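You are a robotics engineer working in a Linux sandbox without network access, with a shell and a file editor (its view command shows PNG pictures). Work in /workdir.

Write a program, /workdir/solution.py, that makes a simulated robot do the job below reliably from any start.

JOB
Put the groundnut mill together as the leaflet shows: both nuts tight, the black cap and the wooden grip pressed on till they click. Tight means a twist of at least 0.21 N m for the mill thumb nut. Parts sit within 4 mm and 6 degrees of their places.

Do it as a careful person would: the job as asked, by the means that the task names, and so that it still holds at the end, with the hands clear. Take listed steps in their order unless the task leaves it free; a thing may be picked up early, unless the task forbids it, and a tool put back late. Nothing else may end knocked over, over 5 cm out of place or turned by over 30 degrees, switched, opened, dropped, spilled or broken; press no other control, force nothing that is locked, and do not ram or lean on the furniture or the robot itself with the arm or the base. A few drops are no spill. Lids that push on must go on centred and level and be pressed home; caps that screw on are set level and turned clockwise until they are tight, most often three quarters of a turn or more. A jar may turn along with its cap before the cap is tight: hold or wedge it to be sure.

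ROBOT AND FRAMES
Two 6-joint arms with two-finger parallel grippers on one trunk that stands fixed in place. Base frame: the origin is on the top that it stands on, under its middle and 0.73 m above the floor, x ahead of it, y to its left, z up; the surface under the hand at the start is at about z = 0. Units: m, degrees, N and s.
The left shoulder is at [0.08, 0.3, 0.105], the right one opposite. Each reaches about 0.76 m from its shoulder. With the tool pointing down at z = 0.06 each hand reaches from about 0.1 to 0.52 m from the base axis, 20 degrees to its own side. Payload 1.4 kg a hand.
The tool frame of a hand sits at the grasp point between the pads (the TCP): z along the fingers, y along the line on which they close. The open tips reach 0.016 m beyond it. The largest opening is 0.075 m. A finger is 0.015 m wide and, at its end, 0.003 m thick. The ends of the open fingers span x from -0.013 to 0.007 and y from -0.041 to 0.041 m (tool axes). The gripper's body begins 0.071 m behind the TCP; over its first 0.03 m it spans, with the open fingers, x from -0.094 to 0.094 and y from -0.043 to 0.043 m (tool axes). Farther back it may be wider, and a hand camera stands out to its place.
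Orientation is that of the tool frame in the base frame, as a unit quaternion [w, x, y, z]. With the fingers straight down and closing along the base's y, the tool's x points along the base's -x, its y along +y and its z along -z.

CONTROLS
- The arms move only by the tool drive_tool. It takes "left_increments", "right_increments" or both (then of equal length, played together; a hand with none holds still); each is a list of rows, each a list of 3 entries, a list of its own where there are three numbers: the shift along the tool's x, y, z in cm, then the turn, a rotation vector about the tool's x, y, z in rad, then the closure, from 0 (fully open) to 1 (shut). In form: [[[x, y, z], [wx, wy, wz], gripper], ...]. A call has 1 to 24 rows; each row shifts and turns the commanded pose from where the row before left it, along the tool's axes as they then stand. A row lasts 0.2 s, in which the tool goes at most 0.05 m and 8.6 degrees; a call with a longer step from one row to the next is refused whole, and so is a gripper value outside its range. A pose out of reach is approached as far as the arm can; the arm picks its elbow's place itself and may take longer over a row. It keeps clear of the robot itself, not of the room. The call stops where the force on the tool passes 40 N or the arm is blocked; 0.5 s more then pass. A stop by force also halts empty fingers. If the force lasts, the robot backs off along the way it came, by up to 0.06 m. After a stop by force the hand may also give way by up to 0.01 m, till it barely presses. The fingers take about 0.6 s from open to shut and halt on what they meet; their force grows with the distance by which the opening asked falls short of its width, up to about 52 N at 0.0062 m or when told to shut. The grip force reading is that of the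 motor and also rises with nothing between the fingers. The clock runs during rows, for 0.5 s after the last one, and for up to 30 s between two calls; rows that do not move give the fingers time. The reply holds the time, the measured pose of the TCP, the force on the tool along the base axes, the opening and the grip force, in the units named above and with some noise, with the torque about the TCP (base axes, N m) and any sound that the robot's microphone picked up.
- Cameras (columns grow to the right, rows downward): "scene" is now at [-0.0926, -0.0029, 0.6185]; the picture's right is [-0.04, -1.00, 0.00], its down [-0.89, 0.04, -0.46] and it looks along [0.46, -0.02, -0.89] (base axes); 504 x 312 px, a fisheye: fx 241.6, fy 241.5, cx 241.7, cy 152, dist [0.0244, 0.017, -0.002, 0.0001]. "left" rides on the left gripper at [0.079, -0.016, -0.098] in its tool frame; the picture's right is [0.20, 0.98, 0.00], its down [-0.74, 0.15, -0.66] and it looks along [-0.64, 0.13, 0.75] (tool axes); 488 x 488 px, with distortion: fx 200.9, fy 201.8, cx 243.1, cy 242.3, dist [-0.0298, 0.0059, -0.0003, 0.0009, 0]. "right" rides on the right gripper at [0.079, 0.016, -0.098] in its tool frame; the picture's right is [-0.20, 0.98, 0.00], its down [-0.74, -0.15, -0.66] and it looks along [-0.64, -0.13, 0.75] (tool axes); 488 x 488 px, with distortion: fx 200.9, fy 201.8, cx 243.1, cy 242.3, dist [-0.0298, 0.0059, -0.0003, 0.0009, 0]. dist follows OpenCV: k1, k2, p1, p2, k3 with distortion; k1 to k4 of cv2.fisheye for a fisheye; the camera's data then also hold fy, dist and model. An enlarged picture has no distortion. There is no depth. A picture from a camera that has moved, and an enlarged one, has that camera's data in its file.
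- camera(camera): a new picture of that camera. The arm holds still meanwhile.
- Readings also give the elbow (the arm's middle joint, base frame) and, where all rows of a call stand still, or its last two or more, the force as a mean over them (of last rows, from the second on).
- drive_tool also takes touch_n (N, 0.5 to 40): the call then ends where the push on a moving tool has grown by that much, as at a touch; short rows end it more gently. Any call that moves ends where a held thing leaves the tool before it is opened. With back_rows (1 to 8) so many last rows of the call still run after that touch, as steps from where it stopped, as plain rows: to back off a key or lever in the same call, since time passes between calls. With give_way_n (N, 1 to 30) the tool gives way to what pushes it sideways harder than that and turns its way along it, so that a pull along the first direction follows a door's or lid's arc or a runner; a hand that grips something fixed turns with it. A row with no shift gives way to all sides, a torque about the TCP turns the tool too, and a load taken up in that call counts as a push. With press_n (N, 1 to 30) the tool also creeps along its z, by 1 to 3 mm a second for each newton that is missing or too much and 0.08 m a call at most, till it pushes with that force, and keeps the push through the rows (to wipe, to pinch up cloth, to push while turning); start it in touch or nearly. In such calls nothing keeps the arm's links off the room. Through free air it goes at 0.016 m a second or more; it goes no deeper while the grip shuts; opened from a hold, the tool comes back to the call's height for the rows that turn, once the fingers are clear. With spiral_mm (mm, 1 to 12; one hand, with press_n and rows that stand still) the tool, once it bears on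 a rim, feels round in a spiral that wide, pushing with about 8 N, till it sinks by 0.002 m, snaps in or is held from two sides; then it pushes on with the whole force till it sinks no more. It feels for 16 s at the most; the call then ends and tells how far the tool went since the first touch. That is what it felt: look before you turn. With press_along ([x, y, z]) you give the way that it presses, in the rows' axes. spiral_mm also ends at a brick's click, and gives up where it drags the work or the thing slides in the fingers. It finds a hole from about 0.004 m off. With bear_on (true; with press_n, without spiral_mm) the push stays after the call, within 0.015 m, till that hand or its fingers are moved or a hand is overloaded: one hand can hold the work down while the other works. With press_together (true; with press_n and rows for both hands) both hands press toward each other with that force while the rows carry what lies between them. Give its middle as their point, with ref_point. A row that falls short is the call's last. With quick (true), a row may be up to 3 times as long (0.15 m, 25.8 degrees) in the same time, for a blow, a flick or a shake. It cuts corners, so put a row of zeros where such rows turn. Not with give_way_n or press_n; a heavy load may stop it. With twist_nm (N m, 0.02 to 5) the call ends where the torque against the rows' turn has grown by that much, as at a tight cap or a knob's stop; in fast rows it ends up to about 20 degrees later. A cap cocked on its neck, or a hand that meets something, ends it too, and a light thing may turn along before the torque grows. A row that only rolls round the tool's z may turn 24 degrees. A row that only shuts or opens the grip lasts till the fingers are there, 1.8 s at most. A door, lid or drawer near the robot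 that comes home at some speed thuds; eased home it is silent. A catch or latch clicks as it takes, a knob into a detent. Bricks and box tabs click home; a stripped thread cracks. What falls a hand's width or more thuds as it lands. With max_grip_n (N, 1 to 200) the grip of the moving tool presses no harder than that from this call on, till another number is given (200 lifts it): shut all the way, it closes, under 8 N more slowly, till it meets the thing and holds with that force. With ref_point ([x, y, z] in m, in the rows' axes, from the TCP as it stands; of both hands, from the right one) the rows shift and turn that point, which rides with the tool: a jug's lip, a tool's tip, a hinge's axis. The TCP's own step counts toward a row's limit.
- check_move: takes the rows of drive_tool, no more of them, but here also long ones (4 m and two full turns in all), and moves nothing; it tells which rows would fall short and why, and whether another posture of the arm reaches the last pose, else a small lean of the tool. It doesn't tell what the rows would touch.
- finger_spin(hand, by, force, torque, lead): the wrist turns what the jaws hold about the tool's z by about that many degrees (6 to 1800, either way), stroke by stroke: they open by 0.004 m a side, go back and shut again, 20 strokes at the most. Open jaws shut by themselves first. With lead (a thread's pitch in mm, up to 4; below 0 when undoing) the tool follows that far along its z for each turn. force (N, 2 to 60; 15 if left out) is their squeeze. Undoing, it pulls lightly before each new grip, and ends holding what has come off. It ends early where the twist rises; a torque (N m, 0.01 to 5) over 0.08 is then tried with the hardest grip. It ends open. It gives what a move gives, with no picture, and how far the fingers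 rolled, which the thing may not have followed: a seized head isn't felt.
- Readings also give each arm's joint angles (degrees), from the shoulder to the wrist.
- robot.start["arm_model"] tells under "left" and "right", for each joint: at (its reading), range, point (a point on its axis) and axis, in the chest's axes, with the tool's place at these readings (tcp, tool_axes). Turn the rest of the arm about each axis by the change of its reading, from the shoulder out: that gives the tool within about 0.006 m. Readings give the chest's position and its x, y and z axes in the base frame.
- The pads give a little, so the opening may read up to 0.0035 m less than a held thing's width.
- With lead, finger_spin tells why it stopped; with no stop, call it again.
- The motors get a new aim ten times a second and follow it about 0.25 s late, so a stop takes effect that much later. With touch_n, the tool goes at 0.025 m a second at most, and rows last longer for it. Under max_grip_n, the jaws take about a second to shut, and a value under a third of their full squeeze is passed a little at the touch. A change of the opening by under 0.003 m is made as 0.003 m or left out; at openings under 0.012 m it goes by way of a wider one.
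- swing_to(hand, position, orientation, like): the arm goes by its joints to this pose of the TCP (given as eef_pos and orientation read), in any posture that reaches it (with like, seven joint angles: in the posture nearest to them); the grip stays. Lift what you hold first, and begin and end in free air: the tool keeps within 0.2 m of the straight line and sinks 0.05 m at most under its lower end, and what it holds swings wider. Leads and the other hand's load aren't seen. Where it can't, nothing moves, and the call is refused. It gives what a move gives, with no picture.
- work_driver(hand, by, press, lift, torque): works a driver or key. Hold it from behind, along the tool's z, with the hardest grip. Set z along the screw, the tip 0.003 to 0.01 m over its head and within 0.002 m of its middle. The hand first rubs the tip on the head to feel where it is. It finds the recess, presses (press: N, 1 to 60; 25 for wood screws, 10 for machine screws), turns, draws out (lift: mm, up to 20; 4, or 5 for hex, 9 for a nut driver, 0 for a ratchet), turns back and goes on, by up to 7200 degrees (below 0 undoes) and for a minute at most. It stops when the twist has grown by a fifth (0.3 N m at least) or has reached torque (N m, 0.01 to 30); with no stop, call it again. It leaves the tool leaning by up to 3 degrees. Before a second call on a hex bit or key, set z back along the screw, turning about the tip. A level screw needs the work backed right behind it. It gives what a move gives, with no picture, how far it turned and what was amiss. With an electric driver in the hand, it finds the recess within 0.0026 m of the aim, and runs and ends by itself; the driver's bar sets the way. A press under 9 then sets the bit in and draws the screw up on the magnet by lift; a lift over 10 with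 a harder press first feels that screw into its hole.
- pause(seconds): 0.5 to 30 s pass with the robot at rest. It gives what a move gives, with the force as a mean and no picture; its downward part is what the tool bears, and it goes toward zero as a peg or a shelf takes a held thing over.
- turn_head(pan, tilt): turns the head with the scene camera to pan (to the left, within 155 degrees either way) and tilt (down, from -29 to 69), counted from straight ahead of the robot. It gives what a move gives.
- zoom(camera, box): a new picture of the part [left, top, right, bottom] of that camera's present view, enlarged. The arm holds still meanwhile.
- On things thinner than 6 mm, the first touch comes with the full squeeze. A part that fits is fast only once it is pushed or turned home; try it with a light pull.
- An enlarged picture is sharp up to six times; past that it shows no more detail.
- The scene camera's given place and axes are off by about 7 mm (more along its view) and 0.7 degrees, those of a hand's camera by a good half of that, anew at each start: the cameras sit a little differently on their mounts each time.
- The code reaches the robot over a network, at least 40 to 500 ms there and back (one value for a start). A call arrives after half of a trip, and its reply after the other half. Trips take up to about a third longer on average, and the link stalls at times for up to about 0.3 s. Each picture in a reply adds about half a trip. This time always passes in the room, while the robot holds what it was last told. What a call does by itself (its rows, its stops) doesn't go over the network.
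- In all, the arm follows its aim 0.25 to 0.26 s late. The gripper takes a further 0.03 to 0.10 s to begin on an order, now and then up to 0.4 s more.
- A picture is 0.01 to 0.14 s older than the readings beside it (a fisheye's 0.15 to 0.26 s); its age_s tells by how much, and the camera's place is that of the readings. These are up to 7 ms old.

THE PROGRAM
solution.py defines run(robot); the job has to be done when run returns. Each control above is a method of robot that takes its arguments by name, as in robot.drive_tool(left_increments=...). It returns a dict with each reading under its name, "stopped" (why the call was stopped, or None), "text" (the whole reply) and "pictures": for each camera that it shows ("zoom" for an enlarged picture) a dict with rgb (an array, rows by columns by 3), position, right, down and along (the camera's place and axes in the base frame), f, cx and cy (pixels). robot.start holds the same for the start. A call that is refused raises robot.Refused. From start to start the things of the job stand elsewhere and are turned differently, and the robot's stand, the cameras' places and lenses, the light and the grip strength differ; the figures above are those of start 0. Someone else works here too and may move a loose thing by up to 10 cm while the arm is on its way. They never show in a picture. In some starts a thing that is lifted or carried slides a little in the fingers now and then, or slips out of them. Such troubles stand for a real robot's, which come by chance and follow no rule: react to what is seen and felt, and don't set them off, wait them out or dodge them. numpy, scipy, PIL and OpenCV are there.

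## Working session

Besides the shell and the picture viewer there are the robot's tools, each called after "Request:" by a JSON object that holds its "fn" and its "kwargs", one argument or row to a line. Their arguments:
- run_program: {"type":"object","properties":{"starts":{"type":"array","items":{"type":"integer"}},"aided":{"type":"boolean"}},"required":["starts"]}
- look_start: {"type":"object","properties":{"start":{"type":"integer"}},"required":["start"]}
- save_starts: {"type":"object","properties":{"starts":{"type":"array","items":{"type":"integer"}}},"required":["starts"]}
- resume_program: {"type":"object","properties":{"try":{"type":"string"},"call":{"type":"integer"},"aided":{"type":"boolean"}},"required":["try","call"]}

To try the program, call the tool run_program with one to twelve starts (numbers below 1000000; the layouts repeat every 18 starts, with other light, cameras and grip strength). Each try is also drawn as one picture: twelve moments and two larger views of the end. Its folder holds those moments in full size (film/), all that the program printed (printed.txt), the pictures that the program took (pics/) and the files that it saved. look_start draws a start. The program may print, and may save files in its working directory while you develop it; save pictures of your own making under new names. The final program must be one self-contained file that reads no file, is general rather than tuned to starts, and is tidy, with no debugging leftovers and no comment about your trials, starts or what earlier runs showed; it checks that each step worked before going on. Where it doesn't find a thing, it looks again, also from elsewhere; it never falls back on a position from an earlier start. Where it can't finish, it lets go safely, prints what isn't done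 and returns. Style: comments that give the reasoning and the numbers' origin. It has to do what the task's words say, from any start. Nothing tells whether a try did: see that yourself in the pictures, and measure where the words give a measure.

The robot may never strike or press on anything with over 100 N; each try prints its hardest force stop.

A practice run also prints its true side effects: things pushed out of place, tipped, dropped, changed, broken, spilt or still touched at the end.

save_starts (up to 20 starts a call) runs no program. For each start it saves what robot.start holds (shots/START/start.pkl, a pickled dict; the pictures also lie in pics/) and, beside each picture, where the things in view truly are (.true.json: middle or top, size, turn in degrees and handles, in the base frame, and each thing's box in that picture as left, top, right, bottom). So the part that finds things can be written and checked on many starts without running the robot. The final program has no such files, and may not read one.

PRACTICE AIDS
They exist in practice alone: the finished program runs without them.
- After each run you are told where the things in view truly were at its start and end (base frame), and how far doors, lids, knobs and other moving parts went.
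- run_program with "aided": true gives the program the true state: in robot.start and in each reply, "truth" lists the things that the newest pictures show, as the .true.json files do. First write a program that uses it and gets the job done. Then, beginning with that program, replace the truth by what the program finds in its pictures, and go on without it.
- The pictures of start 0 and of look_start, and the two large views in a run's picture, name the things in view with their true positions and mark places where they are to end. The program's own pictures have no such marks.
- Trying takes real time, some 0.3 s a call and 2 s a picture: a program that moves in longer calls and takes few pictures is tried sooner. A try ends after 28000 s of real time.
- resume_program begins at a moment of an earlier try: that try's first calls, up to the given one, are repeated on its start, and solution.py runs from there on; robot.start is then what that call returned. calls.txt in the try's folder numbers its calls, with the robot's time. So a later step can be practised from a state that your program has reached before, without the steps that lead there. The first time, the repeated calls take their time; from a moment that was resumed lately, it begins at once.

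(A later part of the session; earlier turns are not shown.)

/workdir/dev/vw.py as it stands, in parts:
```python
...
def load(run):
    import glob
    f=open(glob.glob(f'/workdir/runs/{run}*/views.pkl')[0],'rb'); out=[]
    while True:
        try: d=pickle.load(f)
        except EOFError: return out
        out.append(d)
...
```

```bash
cd /workdir/dev; cat p9_job.py
```

```text
# ----------------------------------------------------------------------------
# Choosing how to move a part, taking it up and putting it on.
# ----------------------------------------------------------------------------
class Move:
    """A part goes from `source` to `target` (its poses, each spun about its own axis to
    suit the grasp): onto its seat, which it enters turned by `twist`, or onto the table."""

    def __init__(self, merit, arm, grasp, source, target, twist=0.0, seat=None):
        self.merit, self.arm, self.grasp = merit, arm, grasp
        self.source, self.target, self.twist, self.seat = source, target, twist, seat


def approach(name, grasp, T):
    """The offset from which the hand goes straight to its grasp on a part at T."""
    tool = T @ grasp.tool
    if name == "spindle" and T[2, 2] > 0.9:
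        return -0.045 * tool[:3, 2]
    if grasp.slanted is not None:
        return 0.045 * T[:3, :3] @ grasp.slanted
    near = carry(T, KINDS[name].skin)
    near = near[np.linalg.norm((near - tool[:3, 3])[:, :2], axis=1) < 0.03]
    return UP * (near[:, 2].max() - tool[2, 3] + 0.035)


ENOUGH = 0.08  # the least merit with which a move is tried


def best_pair(picks, puts, grasps):
    """The grasp that serves best at both ends of a move, and its merit (None if none serves)."""
    both = np.minimum(picks, puts)
    merits = np.where(both > ENOUGH, both - [g.cost for g in grasps], -np.inf)
    i = int(np.argmax(merits + 0.2 * (picks + puts)))
    return i, merits[i] if both[i] > ENOUGH else None


class Fitter(Table):
    def pick_merits(self, space, arm, name, T, grasps):
        """For each grasp, how well the arm can take the part from T, and in which spin."""
        spun = alike(KINDS[name], T)
        tools = spun[None] @ np.array([g.tool for g in grasps])[:, None]
        ways = np.zeros(tools.shape[:2] + (4, 3))
        for i, grasp in enumerate(grasps):
            way = T[:3, :3].T @ approach(name, grasp, T)
            ways[i] = np.array([0, 0.5, 1, 0])[:, None] * ((spun[:, :3, :3] @ way)[:, None] if T[2, 2] > 0.9
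                                                           else T[:3, :3] @ way)
        ways[..., 3, 2] = 0.058
        tools = np.repeat(tools[:, :, None], 4, 2)
        tools[..., :3, 3] += ways
        merits = space.merit(arm, tools, grasps[0].gap).min(2)
        # Of equally good ways, the one with the wrist straightest; the closing line level.
        q = np.nan_to_num(arm.joints(tools[:, :, 0]))
        merits = merits - 0.1 * np.abs(q[..., 5]) - (T[2, 2] < 0.9) * np.abs(tools[:, :, 0, 2, 1]) * (merits > 0) * merits
        return merits.max(1), spun[merits.argmax(1)]

    def seat_merits(self, space, arm, seat, tools, width):
        """For each tool pose on the part, how well the arm can bring it to its seat,
        in which spin, and with which twist."""
        spun = alike(KINDS[seat.name], self.stand @ seat.place)
        lowest = seat.top - 0.05 if seat.slides else seat.height + 6 * MM
        heights = np.linspace(lowest, seat.top + 9 * MM, 4) - seat.height
        paths = lifted(spun[None] @ tools[:, None], heights)
        merits = space.merit(arm, paths, width + 8 * MM)
        twists = np.zeros(merits.shape[:2])
        if seat.name == "bridge":  # above the studs it is free to turn on the spindle
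            for twist in np.array([-15, 15, -30, 30]) * DEG:
                top = space.merit(arm, turned_about(np.eye(4), twist * UP, self.stand[:3, 3]) @ paths[:, :, 3], width)
                better = top - 0.2 > merits[..., 3]
                twists[better], merits[better, 3] = twist, top[better] - 0.1
        q = np.nan_to_num(arm.joints(paths[:, :, 0]))
        merits = merits.min(2) - 0.1 * np.abs(q[..., 5])
        best = merits.argmax(1)
        return merits.max(1), spun[best], twists[np.arange(len(best)), best]

    def space_at(self, arm, part, step):
        """The free space as it will be when the given step begins."""
        earlier = SEATS[len(self.fitted):step]
        return self.space(arm, [part] + [p for seat in earlier for p in self.named(seat.name)],
                          [Part(seat.name, self.stand @ seat.place) for seat in earlier])

    def seat_ways(self, part, step):
        """For each arm: the space at that step, the grasps with which it can seat the part, and how."""
        grasps, ways = np.array(grasps_for(part.name)), []
        for arm in self.arms:
            space = self.space_at(arm, part, step)
            merits, targets, twists = self.seat_merits(space, arm, SEATS[step], np.array([g.tool for g in grasps]),
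                                                       max(g.width for g in grasps))
            able = merits > ENOUGH
            if able.any():
                ways.append((arm, space, grasps[able], merits[able], targets[able], twists[able]))
        return ways

    def direct_move(self, part, T, step, ways):
        """The best way to take a part from T straight to its seat, or None."""
        moves = []
        for arm, space, grasps, puts, targets, twists in ways:
            picks, sources = self.pick_merits(space, arm, part.name, T, grasps)
            i, merit = best_pair(picks, puts, grasps)
            if merit is not None:
                moves.append(Move(merit, arm, grasps[i], sources[i], targets[i], twists[i], SEATS[step]))
        return max(moves, key=lambda move: move.merit, default=None)

    def free_spots(self, part, rest):
        """Poses on clear table in the head's sight, those in easy reach of both arms first."""
        spots = grid((0.14, -0.28), (0.5, min(self.left_edge - 0.08, 0.4)), 0.03)
        things = np.vstack([carry(self.stand, STAND_SKIN), self.clutter]
                           + [carry(p.T, p.kind.skin) for p in self.loose if p is not part])
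        room = cKDTree(things * [1, 1, 0]).query(spots)[0] - np.linalg.norm(
            (carry(rest, part.kind.corners) - carry(rest, part.kind.middle))[:, :2], axis=1).max() * (
            0.6 if part.name in ("crank", "bridge") else 1)
        eye = self.head.eye[:3, 3]
        seen = np.isinf(first_hit(self.scene(but=part), eye, unit(spots - eye)))
        worth = np.minimum(room, 0.05) - 0.1 * np.linalg.norm(spots - [0.3, 0, 0], axis=1)
        chosen = []
        for spot in spots[np.argsort(-worth)][((room > 0.012) & seen)[np.argsort(-worth)]]:
            if all(length(spot - other) > 0.05 for other in chosen):
                chosen.append(spot)
        period = part.kind.period if rest[2, 2] ** 2 > 0.9 else 2 * np.pi
        rest, tree = shifted(rest, -carry(rest, part.kind.middle) * [1, 1, 0]), cKDTree(things * [1, 1, 0])
        poses = [upright(spot, yaw) @ rest for spot in chosen for yaw in np.arange(0, period + 1e-6, 30 * DEG)]
        return [T for T in poses if tree.query(carry(T, part.kind.skin) * [1, 1, 0])[0].min() > 0.012]

    def staging_move(self, part, step, ways):
        """The best way to set a part down where it can go on to its seat from, or None."""
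        grasps, starts, best = np.array(grasps_for(part.name)), [], None
        for arm in self.arms:
            space = self.space(arm, [part])
            picks, sources = self.pick_merits(space, arm, part.name, part.T, grasps)
            able = np.argsort(-picks + [g.cost for g in grasps])[:min(np.sum(picks > ENOUGH), 40)]
            if len(able):
                starts.append((arm, space, grasps[able], picks[able], sources[able]))
        for tried, T in enumerate(self.free_spots(part, rests_of(part.name)[0])):
            if not starts or best and best.merit > 0.9 - 0.01 * tried:
                break
            onward = self.direct_move(part, T, step, ways)
            for arm, space, some, picks, sources in starts * bool(onward):
                puts, targets = self.pick_merits(space, arm, part.name, T, some)
                i, merit = best_pair(picks, puts, some)
                if merit is not None:
                    merit = min(merit, onward.merit) + 0.2 * (merit + onward.merit)
                    if best is None or merit > best.merit:
                        best = Move(merit, arm, some[i], sources[i], targets[i])
        return best

    def choose_move(self, part, step):
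        ways = self.seat_ways(part, step)
        direct = self.direct_move(part, part.T, step, ways)
        if direct and direct.merit > 0.3:
            return direct
        staging = self.staging_move(part, step, ways)
        if staging and (direct is None or staging.merit > 0.6):
            return staging
        if direct is None:
            raise Trouble(f"no arm can bring the {part.name} from where it lies")
        return direct

    # ---- taking up

    def take(self, part, move):
        arm, grasp, kind = move.arm, move.grasp, part.kind
        self.bring_out(arm)
        part.T = move.source
        way = approach(part.name, grasp, part.T)
        self.travel(arm, shifted(part.T @ grasp.tool, way), grasp.gap)
        self.sight(arm, part, rough=True)
        arm.settle(shifted(part.T @ grasp.tool, 0.75 * way), within=2 * MM)
        self.sight(arm, part)
        if arm.line(shifted(part.T @ grasp.tool, 2 * MM * UP), touch_n=25):
            raise Trouble(f"the fingers met something on their way to the {part.name}")
        self.sight(arm, part)
        arm.settle(part.T @ grasp.tool, within=1 * MM)
        hold = inverse(arm.tool) @ part.T
        arm.set_gap(0)
        if abs(arm.opening + 1.5 * MM - grasp.width) > 4 * MM:
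            raise Trouble(f"the fingers closed to {arm.opening / MM:.0f} mm on the {part.name}")
        hold[1, 3] -= carry(hold, grasp.point)[1]  # closing has centred it
        self.loose.remove(part)
        self.held = arm, part, hold
        self.grasp = grasp
        if arm.line(shifted(arm.tool, 0.058 * UP)):
            raise Trouble(f"the {part.name} could not be lifted")
        self.see_hold()

    def sight(self, arm, part, rough=False):
        """Corrects the arm's readings, and the part's turn, by how the hand's camera sees
        the part. The spindle is too slim for that; its holder serves instead."""
        mark = self.named("holder")[0] if part.name == "spindle" and part.T[2, 2] > 0.9 else part
        kind, margin, T = mark.kind, 0.022 if rough else 0.008, mark.T
        view = arm.look(around(np.vstack([carry(p.T, p.kind.corners) for p in (mark, part)]), margin))
        others = self.scene(but=mark) + [arm.hand()]
        if rough:
            rest = shifted(T, -mark.middle * [1, 1, 0])
            turns = [0] if not kind.period and T[2, 2] > 0.9 else np.arange(-6, 7, 3) * DEG
            found = search(view, Colours(view), kind, rest, mark.middle - margin, mark.middle + margin, others, turns)
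            if not found or found[0][0] < 0.6:
                self.loose = [p for p in self.loose if p not in (mark, part)]
                raise Trouble(f"the {mark.name} is not where it was")
            T = found[0][1]
        lean = 1.0 if kind.size > 0.025 else 0.2  # a small part shows too little of its tilt
        spread = ([0.01, 0.01, 0.006] if rough else 0.004, np.array([lean, lean, 3]) * DEG)
        T, support = locate(view, kind.solids, T, others, spread, 0.008)
        if support < 0.25:
            raise Trouble(f"the {mark.name} is not where it was")
        # The part rests level, so a tilt in the picture is the hand's.
        tilt, middle = swing(T[:3, :3] @ mark.T[2, :3], UP), carry(T, kind.middle)
        arm.is_at(shifted(turned_about(arm.tool, tilt, middle), mark.middle - middle))
        if kind.period or mark.T[2, 2] < 0.9:
            mark.T = turned_about(mark.T, UP * turn_of(T @ inverse(mark.T))[2], mark.middle)
        if mark is not part:
            view.eye = arm.tool @ arm.mount
            self.see_lean(view, part, [arm.hand()])

    def see_lean(self, view, spindle, others):
        """Measures how the spindle leans in its bore."""
        spindle.T = fit([view], spindle.kind.solids, spindle.T, self.scene(but=spindle) + others,
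                        (0.3 * MM, 0.8 * DEG), None, 3 * MM, np.array([0, 0, 0.015]))[0]

    def see_hold(self, view=None):
        """Measures how the part sits in the fingers."""
        arm, part, hold = self.held
        if abs(arm.opening + 1.5 * MM - self.grasp.width) > 5 * MM:
            self.held = None
            raise Trouble(f"the {part.name} has slipped out of the fingers")
        view = view or arm.look(around(carry(arm.tool @ hold, part.kind.corners), 6 * MM))
        eye, view.eye = view.eye, arm.mount
        fingers = [(hand_solids(arm.opening), np.eye(4))]
        spread = (np.array([1.5, 0.7, 1.5]) * MM, np.array([2, 3, 2]) * DEG)
        solids, pivot = part.kind.solids, self.grasp.point
        seen, support, _ = fit([view], solids, hold, fingers, spread, reach=2.5 * MM, pivot=pivot)
        if support < 0.45:  # it has slid between the pads, or turned on them
            turns = [(0, a, 0) for a in (0, -6, 6, -12, 12, -20, 20, -30, 30)]
            turns += [a * hold[:3, :3] @ unit(np.cross(pivot, UP)) for a in (-16, -8, 8, 16) if part.name == "hopper"]
            starts = sorted((slide_to_edges(view, solids, turned_about(hold, np.multiply(by, DEG), carry(hold, pivot)),
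                                            fingers, 0.012) for by in turns), key=lambda start: -start[1])
            for start, _ in starts[:3]:
                other = fit([view], solids, start, fingers, (np.array([8, 1, 8]) * MM, np.array([5, 20, 5]) * DEG),
                            hold, 3 * MM, pivot)
                if other[1] > support + 0.08:
                    seen, support, _ = other
        if not part.kind.period:  # a round part's spin does not show
            seen = pose(seen[:3, 3], turn(swing(hold[:3, 2], seen[:3, 2])) @ hold[:3, :3])
        self.held, view.eye = (arm, part, seen), eye

    # ---- putting on

    def see_spindle(self, arm):
        spindle = next(p for p in self.fitted if p.name == "spindle")
        view = arm.look(around(carry(spindle.T, [[0, 0, 0.14], [0, 0, 0.187]]), 12 * MM))
        self.see_lean(view, spindle, [arm.hand()] + self.load())
        return spindle.T

    def observe(self):
        """One picture tells where the held part is over the stand. Returns its pose."""
        arm = self.held[0]
        self.see_hold(self.get_bearings(arm))
        return arm.tool @ self.held[2]

    def line_up(self, goal, mouths):
        """Brings the held part to a pose, by eye, above all its points `mouths`.
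        The arm scatters by most of a millimetre from one move to the next."""
        arm = self.held[0]
        for attempt in range(5):
            T = self.observe()
            miss = np.linalg.norm((carry(goal, mouths) - carry(T, mouths)) * [1, 1, 0.5], axis=1).max()
            if miss < (1.3 + 0.2 * attempt + 0.2 * (len(mouths) - 1)) * MM and angle_between(T[:3, 2], UP) < 1.5 * DEG:
                return
            arm.settle(goal @ inverse(self.held[2]), carry(self.held[2], mouths.mean(0)))

    def pass_gate(self, goal, mouths):
        """Starts the held part on a peg; `goal` is its pose as the two just meet."""
        arm = self.held[0]
        for x, y in ((0, 0), (0, 0), (1, 0), (-1, 0), (0, 1), (0, -1)):
            self.line_up(shifted(goal, np.array([1.5 * x, 1.5 * y, 3]) * MM), mouths)
            point = carry(self.held[2], mouths.mean(0))
            arm.nudge(point, -11 * MM * UP, 3)
            sunk = goal[2, 3] - self.observe()[2, 3]
            log('  SUNK %.1f' % (sunk / MM))
            if sunk > 3 * MM:
                return
            arm.nudge(point, 11 * MM * UP, 2)
        raise Trouble(f"the {self.held[1].name} does not go on")

    def put_on(self, seat, move):
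        arm, part, hold = self.held
        arm.bias, arm.drift = arm.at_mill
        off = np.zeros(3)

        def part_at(height, twist=0.0):
            lean = off * (height - 0.04) / 0.177
            return shifted(turned_about(move.target, twist * UP, move.target[:3, 3]), UP * (height - seat.height) + lean)

        self.travel(arm, part_at(seat.top + 15 * MM, move.twist) @ inverse(hold))
        self.observe()
        if seat.slides:
            off = (carry(self.see_spindle(arm), [0, 0, 0.187]) - self.stand[:3, 3]) * [1, 1, 0]
        for height, mouths in seat.gates:
            twist = move.twist if height == seat.top else 0.0
            if self.observe_height() - height > 0.02:
                arm.line(part_at(height + 6 * MM, twist) @ inverse(self.held[2]), touch_n=12)
            else:
                arm.settle(part_at(height + 3 * MM, twist) @ inverse(self.held[2]), carry(self.held[2], mouths.mean(0)))
            self.pass_gate(part_at(height, twist), mouths)
        lowest = max(seat.top - 0.085, seat.height) if seat.slides else seat.height + 2 * MM
        arm.line(part_at(lowest) @ inverse(self.held[2]), 0.025, touch_n=12)
        log('  LOWERED %.1f' % ((self.observe()[2, 3] - lowest) / MM))
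        arm.set_gap(self.grasp.width + 10 * MM)
        part.T, self.held = move.target, None
        arm.line(shifted(arm.tool, UP * (seat.top + 0.012 - lowest)))
        self.fitted.append(part)
        self.vantage(arm, 0.02)
        self.fitted.pop()
        self.inspect(arm, part, seat, lowest)
        self.fitted.append(part)

    def inspect(self, arm, part, seat, highest):
        """Measures how far above its seat a part has come to rest, up to `highest`."""
        view = self.get_bearings(arm)
        others = self.scene(but=part) + [arm.hand()]
        fits = [fit([view], part.kind.solids, shifted(part.T, rise * UP), others, ([2 * MM, 2 * MM, 4 * MM], 1 * DEG),
                    reach=3 * MM, pivot=np.zeros(3)) for rise in np.arange(0, highest - seat.height + 0.012, 0.006)]
        T, support, _ = max(fits, key=lambda f: f[1] + 0.03 * (f is fits[0]))
        log('  INSPECT', part.name, 'sup %.2f' % support, (T[:3, 3] - part.T[:3, 3]) / MM, T[:2, 2] / DEG)

    def observe_height(self):
        return (self.held[0].tool @ self.held[2])[2, 3]

    def begin(self):
        for arm in self.arms:
            self.travel(arm, pose([0.33, arm.tool[1, 3], 0.3], hand_axes(0, 50 * DEG)))
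            self.park(arm)
            arm.find_mount()
        self.robot.turn_head(pan=8, tilt=54)
        self.head = View(self.robot.camera(camera="scene")["pictures"]["scene"])
        self.survey()

    def put_down(self, target):
        """Sets the held part on the table."""
        arm, part, hold = self.held
        self.travel(arm, shifted(target, 0.035 * UP) @ inverse(hold))
        self.see_hold()
        arm.line(shifted(target, -3 * MM * UP) @ inverse(self.held[2]), 0.025, touch_n=12)
        arm.set_gap(self.grasp.gap)
        part.T, self.held = target, None
        self.loose.append(part)
        arm.line(shifted(arm.tool, approach(part.name, self.grasp, target)))

    def back_off(self):
        """Lifts each hand straight up until it is in free air."""
        for arm in self.arms:
            load = carry(self.held[2], self.held[1].kind.skin) if self.held and self.held[0] is arm else None
            if load is None and arm.gap < arm.opening + MM:
                arm.set_gap(arm.opening + 12 * MM)
            path = arm.joints(lifted(arm.tool, np.arange(0, 0.2, 0.01)))
            path = path[:max(np.argmin(np.r_[arm.linkage.slack(path), -1] > 0), 1)]
            free = self.space(arm).clearance(arm, path, arm.opening, load) > 0.012
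            if not free[0]:
                arm.follow(path[:np.argmax(free) + 1] if free.any() else path)

    def step(self):
        step = len(self.fitted)
        name = SEATS[step].name
        for attempt in range(6):
            try:
                if not self.named(name):
                    self.survey()
                if not self.named(name):
                    raise Trouble(f"the {name} does not show")
                part = self.named(name)[0]
                move = self.choose_move(part, step)
                self.take(part, move)
                if move.seat:
                    return self.put_on(move.seat, move)
                self.put_down(move.target)
            except Trouble as trouble:
                print(f"{name}: {trouble}")
                log('TROUBLE', trouble)
                if self.held:
                    raise
                self.back_off()
        raise Trouble(f"the {name} is not fitted")
```

```bash
cd /workdir/dev; cat harness.py main_dev.py main_x.py t25.py pfit.py off.py vw.py lg pic s7.py s11.py
```

```text
# ======================= development harness (not in the final file)
import pickle, time, os, sys, traceback
np.set_printoptions(linewidth=200, suppress=True, precision=2)
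LOG = open('log.txt', 'w')
def log(*a):
    print(f'[{Count.n}]', *a, file=LOG, flush=True)
class Count:
    n = 0
    last = -1
    truth = []
NAMES = {'bowl': 'paste bowl', 'spindle': 'mill spindle', 'worm': 'feed worm', 'hopper': 'mill hopper', 'bridge': 'bridge bar', 'collar': 'spacer collar', 'crank': 'mill crank', 'nut': 'mill thumb nut', 'cap': 'spindle cap', 'grip': 'crank grip', 'lower burr': 'lower burr', 'upper burr': 'upper burr'}
def true(name):
    return ' '.join(f"{[round(c * 1000) for c in t['centre']]} yaw {t['yaw']:.0f} tilt {t['tilt']}" for t in Count.truth if t['name'] == NAMES[name])
class Spy:
    def __init__(s, r): s.r = r; s.start = r.start; s.Refused = r.Refused
    def __getattr__(s, k):
        f = getattr(s.r, k)
        def g(**kw):
            out = f(**kw); Count.n += 1
            if out.get('truth'):
                tr = out['truth']; Count.truth = tr['things'] if isinstance(tr, dict) else tr
            if k == 'drive_tool':
                h = 'left' if 'left_increments' in kw else 'right'
                extra = [l for l in out['text'].split('\n') if not l.startswith(('stops so far', 'left_', 'right_', 'time_s', 'chest', 'head pan', 'left joints', 'right joints'))]
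                log('   drive', h[0], len(kw[h + '_increments']), {a: b for a, b in kw.items() if 'incr' not in a} or '', np.array(out[h + '_eef_pos']) * 1000,
                    'F', np.round(out[h + '_wrist_force']).astype(int), 'M', np.array(out[h + '_wrist_torque']), 'o %.1f' % (out[h + '_opening'] * 1000), out['stopped'] or '', ' '.join(extra).split('stopped in row')[0][:200])
            return out
        return g
def overlay(view, scene, others=()):
    im = view.rgb.copy()
    for i, (s, T) in enumerate(scene):
        p, a = visible_edges(view, s, T, [x for j, x in enumerate(scene) if j != i] + list(others), 7)
        for u in (view.project(p) if len(p) else []): cv2.circle(im, tuple(np.round(u * 16).astype(int)), 12, (0, 255, 0), -1, cv2.LINE_AA, 4)
    return im
DUMP = open('views.pkl', 'wb')
def report(who, view, solids, T, sup, P, others, pivot):
    m = hull_of(solids).mean(0) if pivot is None else pivot
    name = next((k for k, v in KINDS.items() if v.solids is solids), 'stand' if solids[0] is STAND[0] else 'other')
    log('   ', who, name, 'sup %.2f' % sup, 'd', (carry(T, m) - carry(P, m)) * 1000, 'r', turn_of(T @ inverse(P)) / DEG)
    cv2.imwrite(f'f{Count.n:04d}_{who}_{name.replace(" ", "")}.jpg', overlay(view, [(solids, T)], others)[..., ::-1])
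    nm = lambda s: next((k for k, v in KINDS.items() if v.solids is s), None) or ('stand' if s[0] is STAND[0] else (abs(s[1].top[0, 1]) + 0.0006) * 2)
    pickle.dump(dict(n=Count.n, who=who, name=name, png=cv2.imencode('.png', view.rgb)[1], focal=view.focal, centre=view.centre, eye=view.eye, T=T, sup=sup,
                     others=[(nm(s), X) for s, X in others], truth=Count.truth), DUMP); DUMP.flush()
def caller():
    who = sys._getframe(2)
    while who.f_code.co_name.startswith('<'): who = who.f_back
    return who.f_code.co_name
_fit = fit
def fit(views, solids, T, others=(), spread=(5 * MM, 3 * DEG), prior=None, reach=4 * MM, pivot=None):
    out = _fit(views, solids, T, others, spread, prior, reach, pivot)
    if caller() not in ('judged', 'find_stand', 'locate', 'get_bearings', 'inspect'):
        report(caller(), views[0], solids, out[0], out[1], T if prior is None else prior, others, pivot)
    return out
_locate = locate
def locate(view, solids, T, others, spread, reach, pivot=None):
    out = _locate(view, solids, T, others, spread, reach, pivot)
    report(caller(), view, solids, out[0], out[1], T, others, pivot); return out
_travel = Table.travel
def travel(s, arm, goal, gap=None):
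    t = time.time(); _travel(s, arm, goal, gap); log('travel', arm.side, 'q', np.round(arm.q / DEG), 't %.1f' % (time.time() - t))
Table.travel = travel
_observe = Fitter.observe
def observe(s):
    T = _observe(s); p = s.held[1]
    log('  OBS', p.name, 'origin-stand', (T[:3, 3] - s.stand[:3, 3]) * 1000, 'lean', T[:2, 2] / DEG, 'yaw %.1f' % (yaw_of(T) / DEG), 'mid', carry(T, p.kind.middle) * 1000, 'TRUE', true(p.name)); return T
Fitter.observe = observe
_take = Fitter.take
def take(s, part, m):
    T = m.source @ m.grasp.tool; Z = m.target @ m.grasp.tool
    f = lambda T: 'head %.0f tilt %.0f' % (np.arctan2(-T[0, 1], T[1, 1]) / DEG, np.arccos(-T[2, 2]) / DEG)
    log('=== TAKE', part.name, m.arm.side, 'merit %.2f' % m.merit, 'at', part.middle * 1000, f(T), '->', f(Z), 'pt', m.grasp.point * 1000, 'twist %.0f' % (m.twist / DEG)); return _take(s, part, m)
Fitter.take = take
_inspect = Fitter.inspect
def inspect(s, arm, part, *a):
    n = Count.n
    try: return _inspect(s, arm, part, *a)
    finally: cv2.imwrite(f'f{Count.n:04d}_inspect.jpg', overlay(Count.view, [(part.kind.solids, part.T)], s.scene(but=part))[..., ::-1])
Fitter.inspect = inspect
_look = Arm.look
def look(s, *a):
    Count.view = _look(s, *a); return Count.view
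Arm.look = look
_send = Arm.send
def send(s, *a, **k):
    out = _send(s, *a, **k); log('   sag', (s.aim - s.q) / DEG); return out
Arm.send = send
def pack(job):
    P = lambda p: p and (p.name, p.T)
    arms = [{k: v for k, v in a.__dict__.items() if k not in ('robot', 'linkage', 'reply', 'lens')} for a in job.arms]
    d = {k: v for k, v in job.__dict__.items() if k not in ('robot', 'arms', 'loose', 'fitted', 'holder', 'held', 'head', 'grasp', 'move')}
    held = job.held and (job.arms.index(job.held[0]), P(job.held[1]), job.held[2], job.grasp.__dict__)
    lens = lambda v: {k: x for k, x in v.__dict__.items() if k not in ('rgb', 'log')}
    return dict(d=d, arms=arms, links=[a.linkage.__dict__ for a in job.arms], lenses=[lens(a.lens) for a in job.arms], loose=[P(p) for p in job.loose], fitted=[P(p) for p in job.fitted], held=held, head=lens(job.head), n=Count.n)
def unpack(S, robot, cls):
    def make(c, d):
        o = c.__new__(c); o.__dict__.update(d); return o
    job = make(cls, S['d']); job.robot = robot
    job.arms = [make(Arm, dict(a, robot=robot, linkage=make(Linkage, k), lens=make(View, l))) for a, k, l in zip(S['arms'], S['links'], S['lenses'])]
    job.loose = [Part(*p) for p in S['loose']]; job.fitted = [Part(*p) for p in S['fitted']]; job.loose += [Part(*S['holder'])] if S.get('holder') else []
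    job.head = make(View, S['head']); job.held = S['held'] and (job.arms[S['held'][0]], Part(*S['held'][1]), S['held'][2])
    if job.held: job.grasp = make(Grasp, S['held'][3])
    for a in job.arms:
        if not hasattr(a, 'at_mill'): a.at_mill = None
    Count.n = S['n']; return job
def save(job, tag):
    pickle.dump(pack(job), open(f'state_{tag}.pkl', 'wb')); log('#### saved', tag); print(tag, Count.n, end='; ')
def resume(robot, path, cls):
    job = unpack(pickle.load(open(path, 'rb')), robot, cls)
    return job
def run(robot):
    robot = Spy(robot)
    try:
        job = resume(robot, '/workdir/runs/020_start0/state_5.pkl', Fitter)
        for a in job.arms: a.aim = a.q + np.clip(a.aim - a.q, -0.02, 0.02)
        while len(job.fitted) < 7:
            job.step(); save(job, len(job.fitted))
            log('TRUE', [(p.name, true(p.name)) for p in job.fitted])
    except Exception:
        log(traceback.format_exc()); print(traceback.format_exc()[-400:])
def run(robot):
    robot = Spy(robot)
    try:
        job = resume(robot, '/workdir/runs/024_start0/state_nut3.pkl', Fitter)
        arm, part, hold = job.held
        def tr():
            arm.look(around(carry(arm.tool @ hold, part.kind.corners), 0.03))
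            log('  NUT', [(np.round(np.array(t['centre']) * 1000, 1), t['yaw'], t['tilt']) for t in Count.truth if t['name'] == 'mill thumb nut' and t['centre'][2] > 0.1], [(np.round(np.array(t['centre']) * 1000, 1), t['yaw']) for t in Count.truth if t['name'] == 'mill stand'])
        T = job.observe()
        tool, centre = arm.tool, T[:3, 3]
        def swivel(a, b, z, **how):
            n = int(abs(b - a) / 7) + 1
            return arm.through([shifted(turned_about(tool, UP * x * DEG, centre), -z * UP) for x in np.linspace(a, b, n + 1)[1:]], **how)
        stops = 0
        for k in range(26):
            z = min(k * 0.27, 5) * MM
            stopped = swivel(0, -70, z, twist_nm=0.3 + 0.15 * stops); log(arm.reply['text'][-300:] if stopped else '')
            if stopped or k > 13: tr()
            stops += bool(stopped)
            if stops == 4: break
            now = wrap(yaw_of(arm.tool @ hold) - yaw_of(tool @ hold)) / DEG
            arm.set_gap(0.042)
            swivel(now, 0, z)
            arm.set_gap(0)
        save(job, 'nut4')
    except Exception:
        log(traceback.format_exc()); print(traceback.format_exc()[-400:])
exec(open('/workdir/dev/vw.py').read())
src=open('/workdir/dev/pfit.py').read().split('\n',1)[1]
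src=src.replace("steps=[4*length(s.hull().mean(0)-le)/v.focal[0] for s in solids]","steps=[6/v.focal[0] for s in solids]").replace("if hasattr(v,'arg'):\n                    side","if False:\n                    side")
exec(src)
D=dict(bx=100,by=65,b0=1,b1=19.5,px=90,py=52,pr=18,pz=30,fl=9.2,flz=38,post=7.8,postz=120,up=4.2,thz=151.5,th=3.8,ch=1.0,
 w0=51,w1=57,wz=32.7,wi=55.9,wiz=33.8,wf=49,wfz=5.3,hub=18.9,hubz=24,
 h0=23,h1=53,h1z=42,h2z=48,hi=49.6,hi0=20.5,er=11,e0=26.5,e1=52,eb=5.2,
 bw=6.8,bz0=1,bz1=13,br=12,brz=14,bb=5.2,bm=5.6,mr=12,boss=13.8,bossz=62)
for k in ('wa','wb','ha','hb','hc','bc'): D[k+'x']=D[k+'y']=0
def build(D,arg):
    g=type('o',(),D); bowl,hop,bri=arg
    S=[box(-g.bx,g.bx,-g.by,g.by,g.b0,g.b1),prism(rounded(g.px,g.py,g.pr),g.b1,g.pz,posts=False),
       Lathe([(g.boss,g.pz),(g.boss,g.bossz-1,0),(g.boss-1,g.bossz),(6.9,g.bossz),(5.3,60.4),(5.3,30,0)])]
    for e in(-72,72): S+=[Lathe([(g.fl,g.pz),(g.post,g.flz,0),(g.post,g.postz),(0,g.postz)],(e,0)),Lathe([(g.up,g.postz),(g.up,g.thz,0),(g.th,g.thz+.1,0),(g.th,178-g.ch,0),(g.th-g.ch,178),(0,178)],(e,0))]
    at=lambda k,z: pose(np.array([D[k+'x'],D[k+'y'],z])*MM)
    if bowl: S.append(Placed([Lathe([(g.w0,0),(g.w1,g.wz),(g.w1+1.5,g.wz+1.6,0),(g.w1+.5,g.wz+3.2,0),(g.wi,g.wiz),(g.wf,g.wfz),(g.hub,g.wfz),(g.hub,g.hubz),(15.1,g.hubz),(15.1,0)])],at(bowl,30)))
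    if hop:
        H=[Lathe([(g.h0,0),(g.h1,g.h1z),(g.h1,g.h2z),(g.hi,g.h2z),(g.hi0,0)])]
        for e in(-1,1): H+=[Lathe([(g.eb,g.e0),(g.er,g.e0),(g.er,g.e1),(g.eb,g.e1),(g.eb,g.e0+.1,0)],(e*72,0)),box(*sorted([e*51,e*62]),-5.4,5.4,35,46)]
        S.append(Placed(H,at(hop,94)))
    if bri:
        B=[box(-62,-10,-g.bw,g.bw,g.bz0,g.bz1),box(10,62,-g.bw,g.bw,g.bz0,g.bz1)]+[Lathe([(r,0),(r,g.brz),(b,g.brz),(b,0)],(x,0)) for x,b,r in((-72,g.bb,g.br),(0,g.bm,g.mr),(72,g.bb,g.br))]
        S.append(Placed(B,at(bri,146)))
    return S
G=[]
for run,pick in (('015',lambda n:(None,)*3 if n<47 else None),('019',lambda n:('wa',None,None)),('020',lambda n:('wb',None,None) if n<285 else None),('022',lambda n:('wb','hb',None) if 231<n<288 else ('wb','hc','bc') if n==292 else None),('023',lambda n:('wb','hc','bc'))):
    last=None
    for d in {d['n']:d for d in load(run) if d['who']=='get_bearings'}.values():
        a=pick(d['n']); rel=inverse(d['T'])@d['eye']
        if a is None or last is not None and length((rel-last)[:3,3])<0.012: continue
        last=rel; v=mk(d); v.arg=a
        o=[(s,X) for (nm,X),(s,_) in zip(d['others'],oth(d)) if not (nm in('bowl','hopper','bridge') and a[('bowl','hopper','bridge').index(nm)]) and length(X[:2,3]-d['T'][:2,3])<0.25]
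        G.append([[v],d['T'].copy(),o])
print(len(G))
keys=[k for k in D if k not in('pz',)]
D=pfit(G,build,D,keys,wins=(4,3,2,1.5,1.2,1.2),sig=2.0)
pickle.dump((D,[(g[0][0].arg,g[1]) for g in G]),open('/tmp/D.pkl','wb'))
mont([overlay(g[0][0],[(build(D,g[0][0].arg),g[1])],g[2]) for g in (G[0],G[4],G[-6],G[-3])],2,700,'/tmp/m.png',['']*4)
exec(open('/workdir/dev/dbg.py').read())
def alledges(solids,eye,steps):
    f=[]
    for s,st in zip(solids,steps): f+=s.edges(eye,st)
    return np.vstack([p for p,_ in f]),np.vstack([d for _,d in f])
def pfit(groups,build,D,keys,wins=(6,4,3,2,1.5,1.2,1.2,1.2),sig=3.0,spread=(0.02,0.1)):
    """groups: list of [views,T,others]"""
    D=dict(D); D0=dict(D); nk=len(keys); ng=len(groups); T0=[g[1].copy() for g in groups]
    for w in wins:
        rows=[]
        for gi,(views,T,others) in enumerate(groups):
            for v in views:
                bld=(lambda D:build(D,v.arg)) if hasattr(v,'arg') else build; solids=bld(D)
                eye=v.eye[:3,3]; le=carry(inverse(T),eye)
                steps=[4*length(s.hull().mean(0)-le)/v.focal[0] for s in solids]
                P,A=alledges(solids,le,steps); Pw=carry(T,P); Aw=A@T[:3,:3].T
                keep=v.inside(v.project(Pw),3)&(first_hit([(solids,T)]+others,eye,unit(Pw-eye))>np.linalg.norm(Pw-eye,axis=1)-0.7*MM)
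                if hasattr(v,'arg'):
                    side=unit(np.cross(Aw,Pw-eye))*0.3*MM
                    keep&=np.isinf(first_hit([(solids,T)],eye,unit(Pw+side-eye)))|np.isinf(first_hit([(solids,T)],eye,unit(Pw-side-eye)))
                    keep&=(P[:,2]>-0.05)&((P[:,2]>-0.03)|(P[:,0]>0))
                if keep.sum()<5: continue
                px,tg,nm=edge_normals(v,Pw[keep],Aw[keep]); S,O=edge_profiles(v,px,tg,nm,int(2*w+2))
                sl=np.stack([np.sum((v.project(Pw[keep]+1e-4*e)-px)*nm,1)/1e-4 for e in np.eye(3)],1)
                J=np.zeros((keep.sum(),nk+6*ng)); J[:,nk+6*gi:nk+6*gi+6]=np.hstack([sl,np.cross(Pw[keep]-T[:3,3],sl)])
                for ki,k in enumerate(keys):
                    for e in (1e-3,-1e-3):
                        P2,_=alledges(bld({**D,k:D[k]+e}),le,steps)
                        if len(P2)==len(P): J[:,ki]=np.sum(((P2-P)[keep]@T[:3,:3].T)/e*sl,1); break
                rows.append((J,S,O))
        st=np.diag(1/np.r_[[sig]*nk,([spread[0]]*3+[spread[1]]*3)*ng]**2)
        away=np.r_[[D[k]-D0[k] for k in keys],np.concatenate([np.r_[g[1][:3,3]-t[:3,3],turn_of(g[1]@inverse(t))] for g,t in zip(groups,T0)])]
        x=np.zeros(nk+6*ng)
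        for _ in range(6):
            H=st.copy(); g=-st@(away+x); sup=[]
            for J,S,O in rows:
                m=O-(J@x)[:,None]; p=S*np.exp(-.5*(m/w)**2); t=p.sum(1)+.15
                H+=J.T@(J*(p.sum(1)/t/(4+w*w))[:,None]); g+=J.T@((p*m).sum(1)/t/(4+w*w)); sup.append(p.max(1).mean())
            x+=np.linalg.solve(H,g)
        for ki,k in enumerate(keys): D[k]+=x[ki]
        for gi,g in enumerate(groups):
            d=x[nk+6*gi:nk+6*gi+6]; g[1]=shifted(turned_about(g[1],d[3:],g[1][:3,3]),d[:3])
    C=np.sqrt(np.diag(np.linalg.inv(H)))
    print(' '.join(f'{k}={D[k]:.2f}({C[i]:.2f})' for i,k in enumerate(keys)), 'support',np.round(sup,2))
    return D
import pickle,sys,os
os.environ['OMP_NUM_THREADS']='1'
os.chdir('/tmp')
src=open('/workdir/solution.py').read()
exec(src[:src.index('def run(robot)')])
sys.path.insert(0,'/workdir/dev'); from mont import mont
def log(*a): print(*a)
fit=_fit; locate=_locate
exec(open('/workdir/dev/off.py').read())
def load(run):
    import glob
    f=open(glob.glob(f'/workdir/runs/{run}*/views.pkl')[0],'rb'); out=[]
    while True:
        try: d=pickle.load(f)
        except EOFError: return out
        out.append(d)
def mk(d):
    rgb=cv2.imdecode(d['png'],1); E=d['eye']
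    return View(dict(rgb=rgb,f=d['focal'][0],fy=d['focal'][1],cx=d['centre'][0],cy=d['centre'][1],right=E[:3,0],down=E[:3,1],along=E[:3,2],position=E[:3,3]))
def oth(d,drop=()):
    return [((KINDS[n].solids if n in KINDS else STAND) if isinstance(n,str) else hand_solids(n),X) for n,X in d['others'] if n not in drop]
#!/bin/bash
# lg RUN [from] [to] [grep -v pattern]
d=$(ls -d /workdir/runs/$1* | head -1)
awk -F'[][]' -v a=${2:-0} -v b=${3:-99999} '$2+0>=a && $2+0<=b' $d/log.txt | grep -Ev "${4:-  drive|get_bearings|see_hold|travel|   sag}" | sed 's/  */ /g' | cut -c1-${W:-170}
#!/usr/bin/env python
# pic RUN size cols pattern...
import sys,glob,cv2
sys.path.insert(0,'/workdir/dev'); from mont import mont
d=sorted(glob.glob('/workdir/runs/'+sys.argv[1]+'*'))[0]
fs=[f for p in sys.argv[4:] for f in sorted(glob.glob(d+'/'+p+'*'))]
mont([cv2.imread(f)[...,::-1] for f in fs],int(sys.argv[3]),int(sys.argv[2]),'/tmp/m.png',[f.split('/')[-1][:-4] for f in fs]); print(len(fs))
from s4 import *
import time,sys
LYING=pose((0,0,11.8*MM),spins(1,np.array(86.7*DEG)))
def run(n,verbose=True):
    v=View(stitched(load(n)['tiles'])); C=Colours(v); TR=truths(n)
    lo,hi=(0.04,-0.45),(0.68,0.62)
    t0=time.time()
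    f=search(v,C,KINDS['plate'],np.eye(4),lo,hi,[]); S=f[0][1]
    spread=(10*MM,[0.7*DEG,0.7*DEG,10*DEG])
    tries=[slide_to_edges(v,STAND,turned_about(S,UP*a*DEG,S[:3,3]),[],15*MM) for a in range(-12,13,2)]
    T,sup,cov=max((fit([v],STAND,T,[],spread,S,4*MM) for T,_ in sorted(tries,key=lambda t:-t[1])[:3]),key=lambda f:f[1])
    if sup<0.62: print(n,'stand support',sup)
    L=upright([*T[:2,3],0],yaw_of(T)); v.eye=L@inverse(T)@v.eye; S=L
    if verbose: print(n,'stand',np.round([x[0] for x in f],2),S[:3,3].round(3),round(yaw_of(S)/DEG,1),'z',round(T[2,3]*1000,1),round(sup,2),'t',round(time.time()-t0,1))
    known=[(STAND,S)]; out={}
    for name in ['holder','bowl','hopper','crank','bridge','nut','grip','upper burr','lower burr','collar','worm','cap']:
        k=KINDS[name]; t0=time.time()
        f=search(v,C,k,LYING if name=='grip' else np.eye(4),lo,hi,known,count=2 if name=='nut' else 1)
        tr=[t for t in TR if NAMES.get(t['name'])==name] or [t for t in TR if t['name']=='mill spindle']
        s=''
        for sc,T in f[:2 if name=='nut' else 1]:
            c=carry(T,k.middle); e=min((c[:2]-t['centre'][:2] for t in tr),key=length); known.append((k.solids,T))
            if name=='holder': known.append((MODELS['spindle'],upright(T[:3,3]+6*MM*UP)))
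            s+=f" err {np.round(e*1000,1)}"+(f" dyaw {wrap(yaw_of(T)-tr[0]['yaw']*DEG,k.period or 2*np.pi)/DEG:.1f}" if k.period or name=='grip' else '')
            out.setdefault(name,[]).append((sc,length(e),T))
        out[name+'2']=f[2 if name=='nut' else 1][0] if len(f)>(2 if name=='nut' else 1) else 0
        if verbose: print('  ',name.ljust(11),np.round([x[0] for x in f],2),s,'t',round(time.time()-t0,1))
    return out,S,v,known
def job(n): return run(n,False)[:2]
if __name__=='__main__':
    for n in sys.argv[1:]: run(int(n))
    if len(sys.argv)==1:
        import multiprocessing as mp; cv2.setNumThreads(1); R=dict(zip(ALL,mp.Pool(2).map(job,ALL)))
        pickle.dump({n:(r[0],r[1]) for n,r in R.items()},open('layouts.pkl','wb'))
        for k in R[0][0]:
            if k[-1]!='2': print(k.ljust(11),' '.join(f"{min(x[0] for x in R[n][0][k]):.1f}/{R[n][0][k+'2']:.1f}"+('!' if max(x[1] for x in R[n][0][k])>0.035 else '') if k in R[n][0] else '---' for n in ALL))
from s4 import *
import sys,time
LAY=pickle.load(open('layouts.pkl','rb'))
class R: start=pickle.load(open('/workdir/shots/0/start.pkl','rb'))
arms=[Arm(R,'left'),Arm(R,'right')]
SEATS=[('bowl',0,26,59,0),('spindle',0,28,59,0),('lower burr',0,59,215,0),('upper burr',0,74,215,0),('worm',0,95,215,0),('hopper',0,90.5,215,0),('bridge',0,143,215,0),('nut',72,157,178,0),('nut',-72,157,178,0),('collar',0,157,215,0),('crank',0,187,215,np.pi),('cap',0,201,215,0),('grip',-92,202,228,0)]
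def lying_alike(T):
    # spin so that closing axis is level
    a=T[:3,2]; y=unit(np.cross(UP,a)); return np.array([pose(T[:3,3],np.c_[np.cross(s*y,a),s*y,a]) for s in (1,-1)])
for n in ([int(a) for a in sys.argv[1:]] or ALL):
    out,S=LAY[n]; S=upright(S[:3,3],90*DEG)
    loose=[[k,x[2]] for k,v in out.items() if k[-1]!='2' for x in v]; loose.append(['spindle',upright(out['holder'][0][2][:3,3]+6*MM*UP)])
    fixed=[carry(S,skin_of(STAND,4*MM)),np.array([[x,S[1,3]+0.37,0.3] for x in np.arange(0,0.6,.01)]),np.array([[S[0,3]+0.23+z*0.3,S[1,3]+y,z] for y in np.arange(-.13,.25,.01) for z in np.arange(0,.27,.01)])]
    line=f'{n:2d} y{S[1,3]:.2f} '; t0=time.time()
    for name,x,seat,entry,yaw in SEATS:
        k=KINDS[name]; i=[j for j,l in enumerate(loose) if l[0]==name][0]; P=loose[i][1]
        sp=Space(np.vstack(fixed+[carry(T,KINDS[m].skin) for j,(m,T) in enumerate(loose) if j!=i]),S[1,3]+0.42)
        Z=S@upright((x*MM,0,seat*MM),yaw); G=grasps_for(name); GT=np.array([g.tool for g in G]); s=''
        low=max(seat,entry-45) if 'burr' in name or name=='worm' else seat
        for a in arms:
            src=sp.merit(a,lifted(alike(k,P)[None]@GT[:,None],np.array([0,0.03,0.06])),G[0].gap).min(-1).max(-1)
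            dst=sp.merit(a,lifted(alike(k,Z)[None]@GT[:,None],(np.linspace(low+6,entry+7,4)-seat)*MM),G[0].width+8*MM).min(-1).max(-1)
            b=np.minimum(src,dst); f=lambda m:'-' if m<=0 else str(min(int(m*10),9))
            s+=f(b.max())+f(src.max())+f(dst.max())+'/'
        line+=f'{name[:3]}:{s[:-1]} '; loose.pop(i); fixed.append(carry(Z,k.skin))
    print(line)
```

```bash
cd /workdir/dev; ls /tmp/m.png /tmp/D.pkl; python -c "
import pickle;D=pickle.load(open('/tmp/D.pkl','rb'))[0];print({k:round(v,2) for k,v in D.items()})"; ls ../runs ../shots | head -80; ls ../runs/025*| head -20
```

```text
/tmp/D.pkl
/tmp/m.png
{'bx': np.float64(99.5), 'by': np.float64(64.76), 'b0': np.float64(3.53), 'b1': np.float64(20.69), 'px': np.float64(89.8), 'py': np.float64(51.3), 'pr': np.float64(18.27), 'pz': 30, 'fl': np.float64(9.35), 'flz': np.float64(37.7), 'post': np.float64(7.72), 'postz': np.float64(120.32), 'up': np.float64(4.48), 'thz': np.float64(152.45), 'th': np.float64(3.93), 'ch': np.float64(0.94), 'w0': np.float64(50.93), 'w1': np.float64(52.82), 'wz': np.float64(34.34), 'wi': np.float64(56.46), 'wiz': np.float64(33.37), 'wf': np.float64(48.29), 'wfz': np.float64(3.66), 'hub': np.float64(18.53), 'hubz': np.float64(22.33), 'h0': np.float64(22.14), 'h1': np.float64(52.91), 'h1z': np.float64(45.78), 'h2z': np.float64(45.82), 'hi': np.float64(49.26), 'hi0': np.float64(20.97), 'er': np.float64(10.94), 'e0': np.float64(25.86), 'e1': np.float64(51.86), 'eb': np.float64(5.23), 'bw': np.float64(7.09), 'bz0': np.float64(0.47), 'bz1': np.float64(13.16), 'br': np.float64(12.05), 'brz': np.float64(13.88), 'bb': np.float64(5.28), 'bm': np.float64(5.86), 'mr': np.float64(12.17), 'boss': np.float64(14.87), 'bossz': np.float64(61.09), 'wax': np.float64(1.6), 'way': np.float64(-0.03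), 'wbx': np.float64(1.6), 'wby': np.float64(0.17), 'hax': np.float64(0.0), 'hay': np.float64(0.0), 'hbx': np.float64(-0.46), 'hby': np.float64(0.43), 'hcx': np.float64(-0.41), 'hcy': np.float64(0.36), 'bcx': np.float64(0.92), 'bcy': np.float64(-0.1)}
../runs:
002_start0
003_start0
004_start0
005_start0
006_start0
007_start0
007_start14
007_start3
008_start0
008_start1
008_start2
008_start3
008_start4
008_start6
008_start7
008_start8
008_start9
009_start10
009_start11
009_start12
009_start13
009_start14
009_start15
009_start16
009_start17
010_start0
011_start0
012_start0
013_start0
014_start0
015_start0
016_start0
017_start0
018_start0
019_start0
020_start0
021_start0
022_start0
023_start0
024_start0
025_start0

../shots:
0
1
10
11
12
13
14
15
16
17
2
3
4
6
7
8
9
calls.txt
f0383_get_bearings_stand.jpg
f0383_see_hold_nut.jpg
film
film.png
log.txt
pics
printed.txt
solution.py
state_nut4.pkl
views.pkl
```

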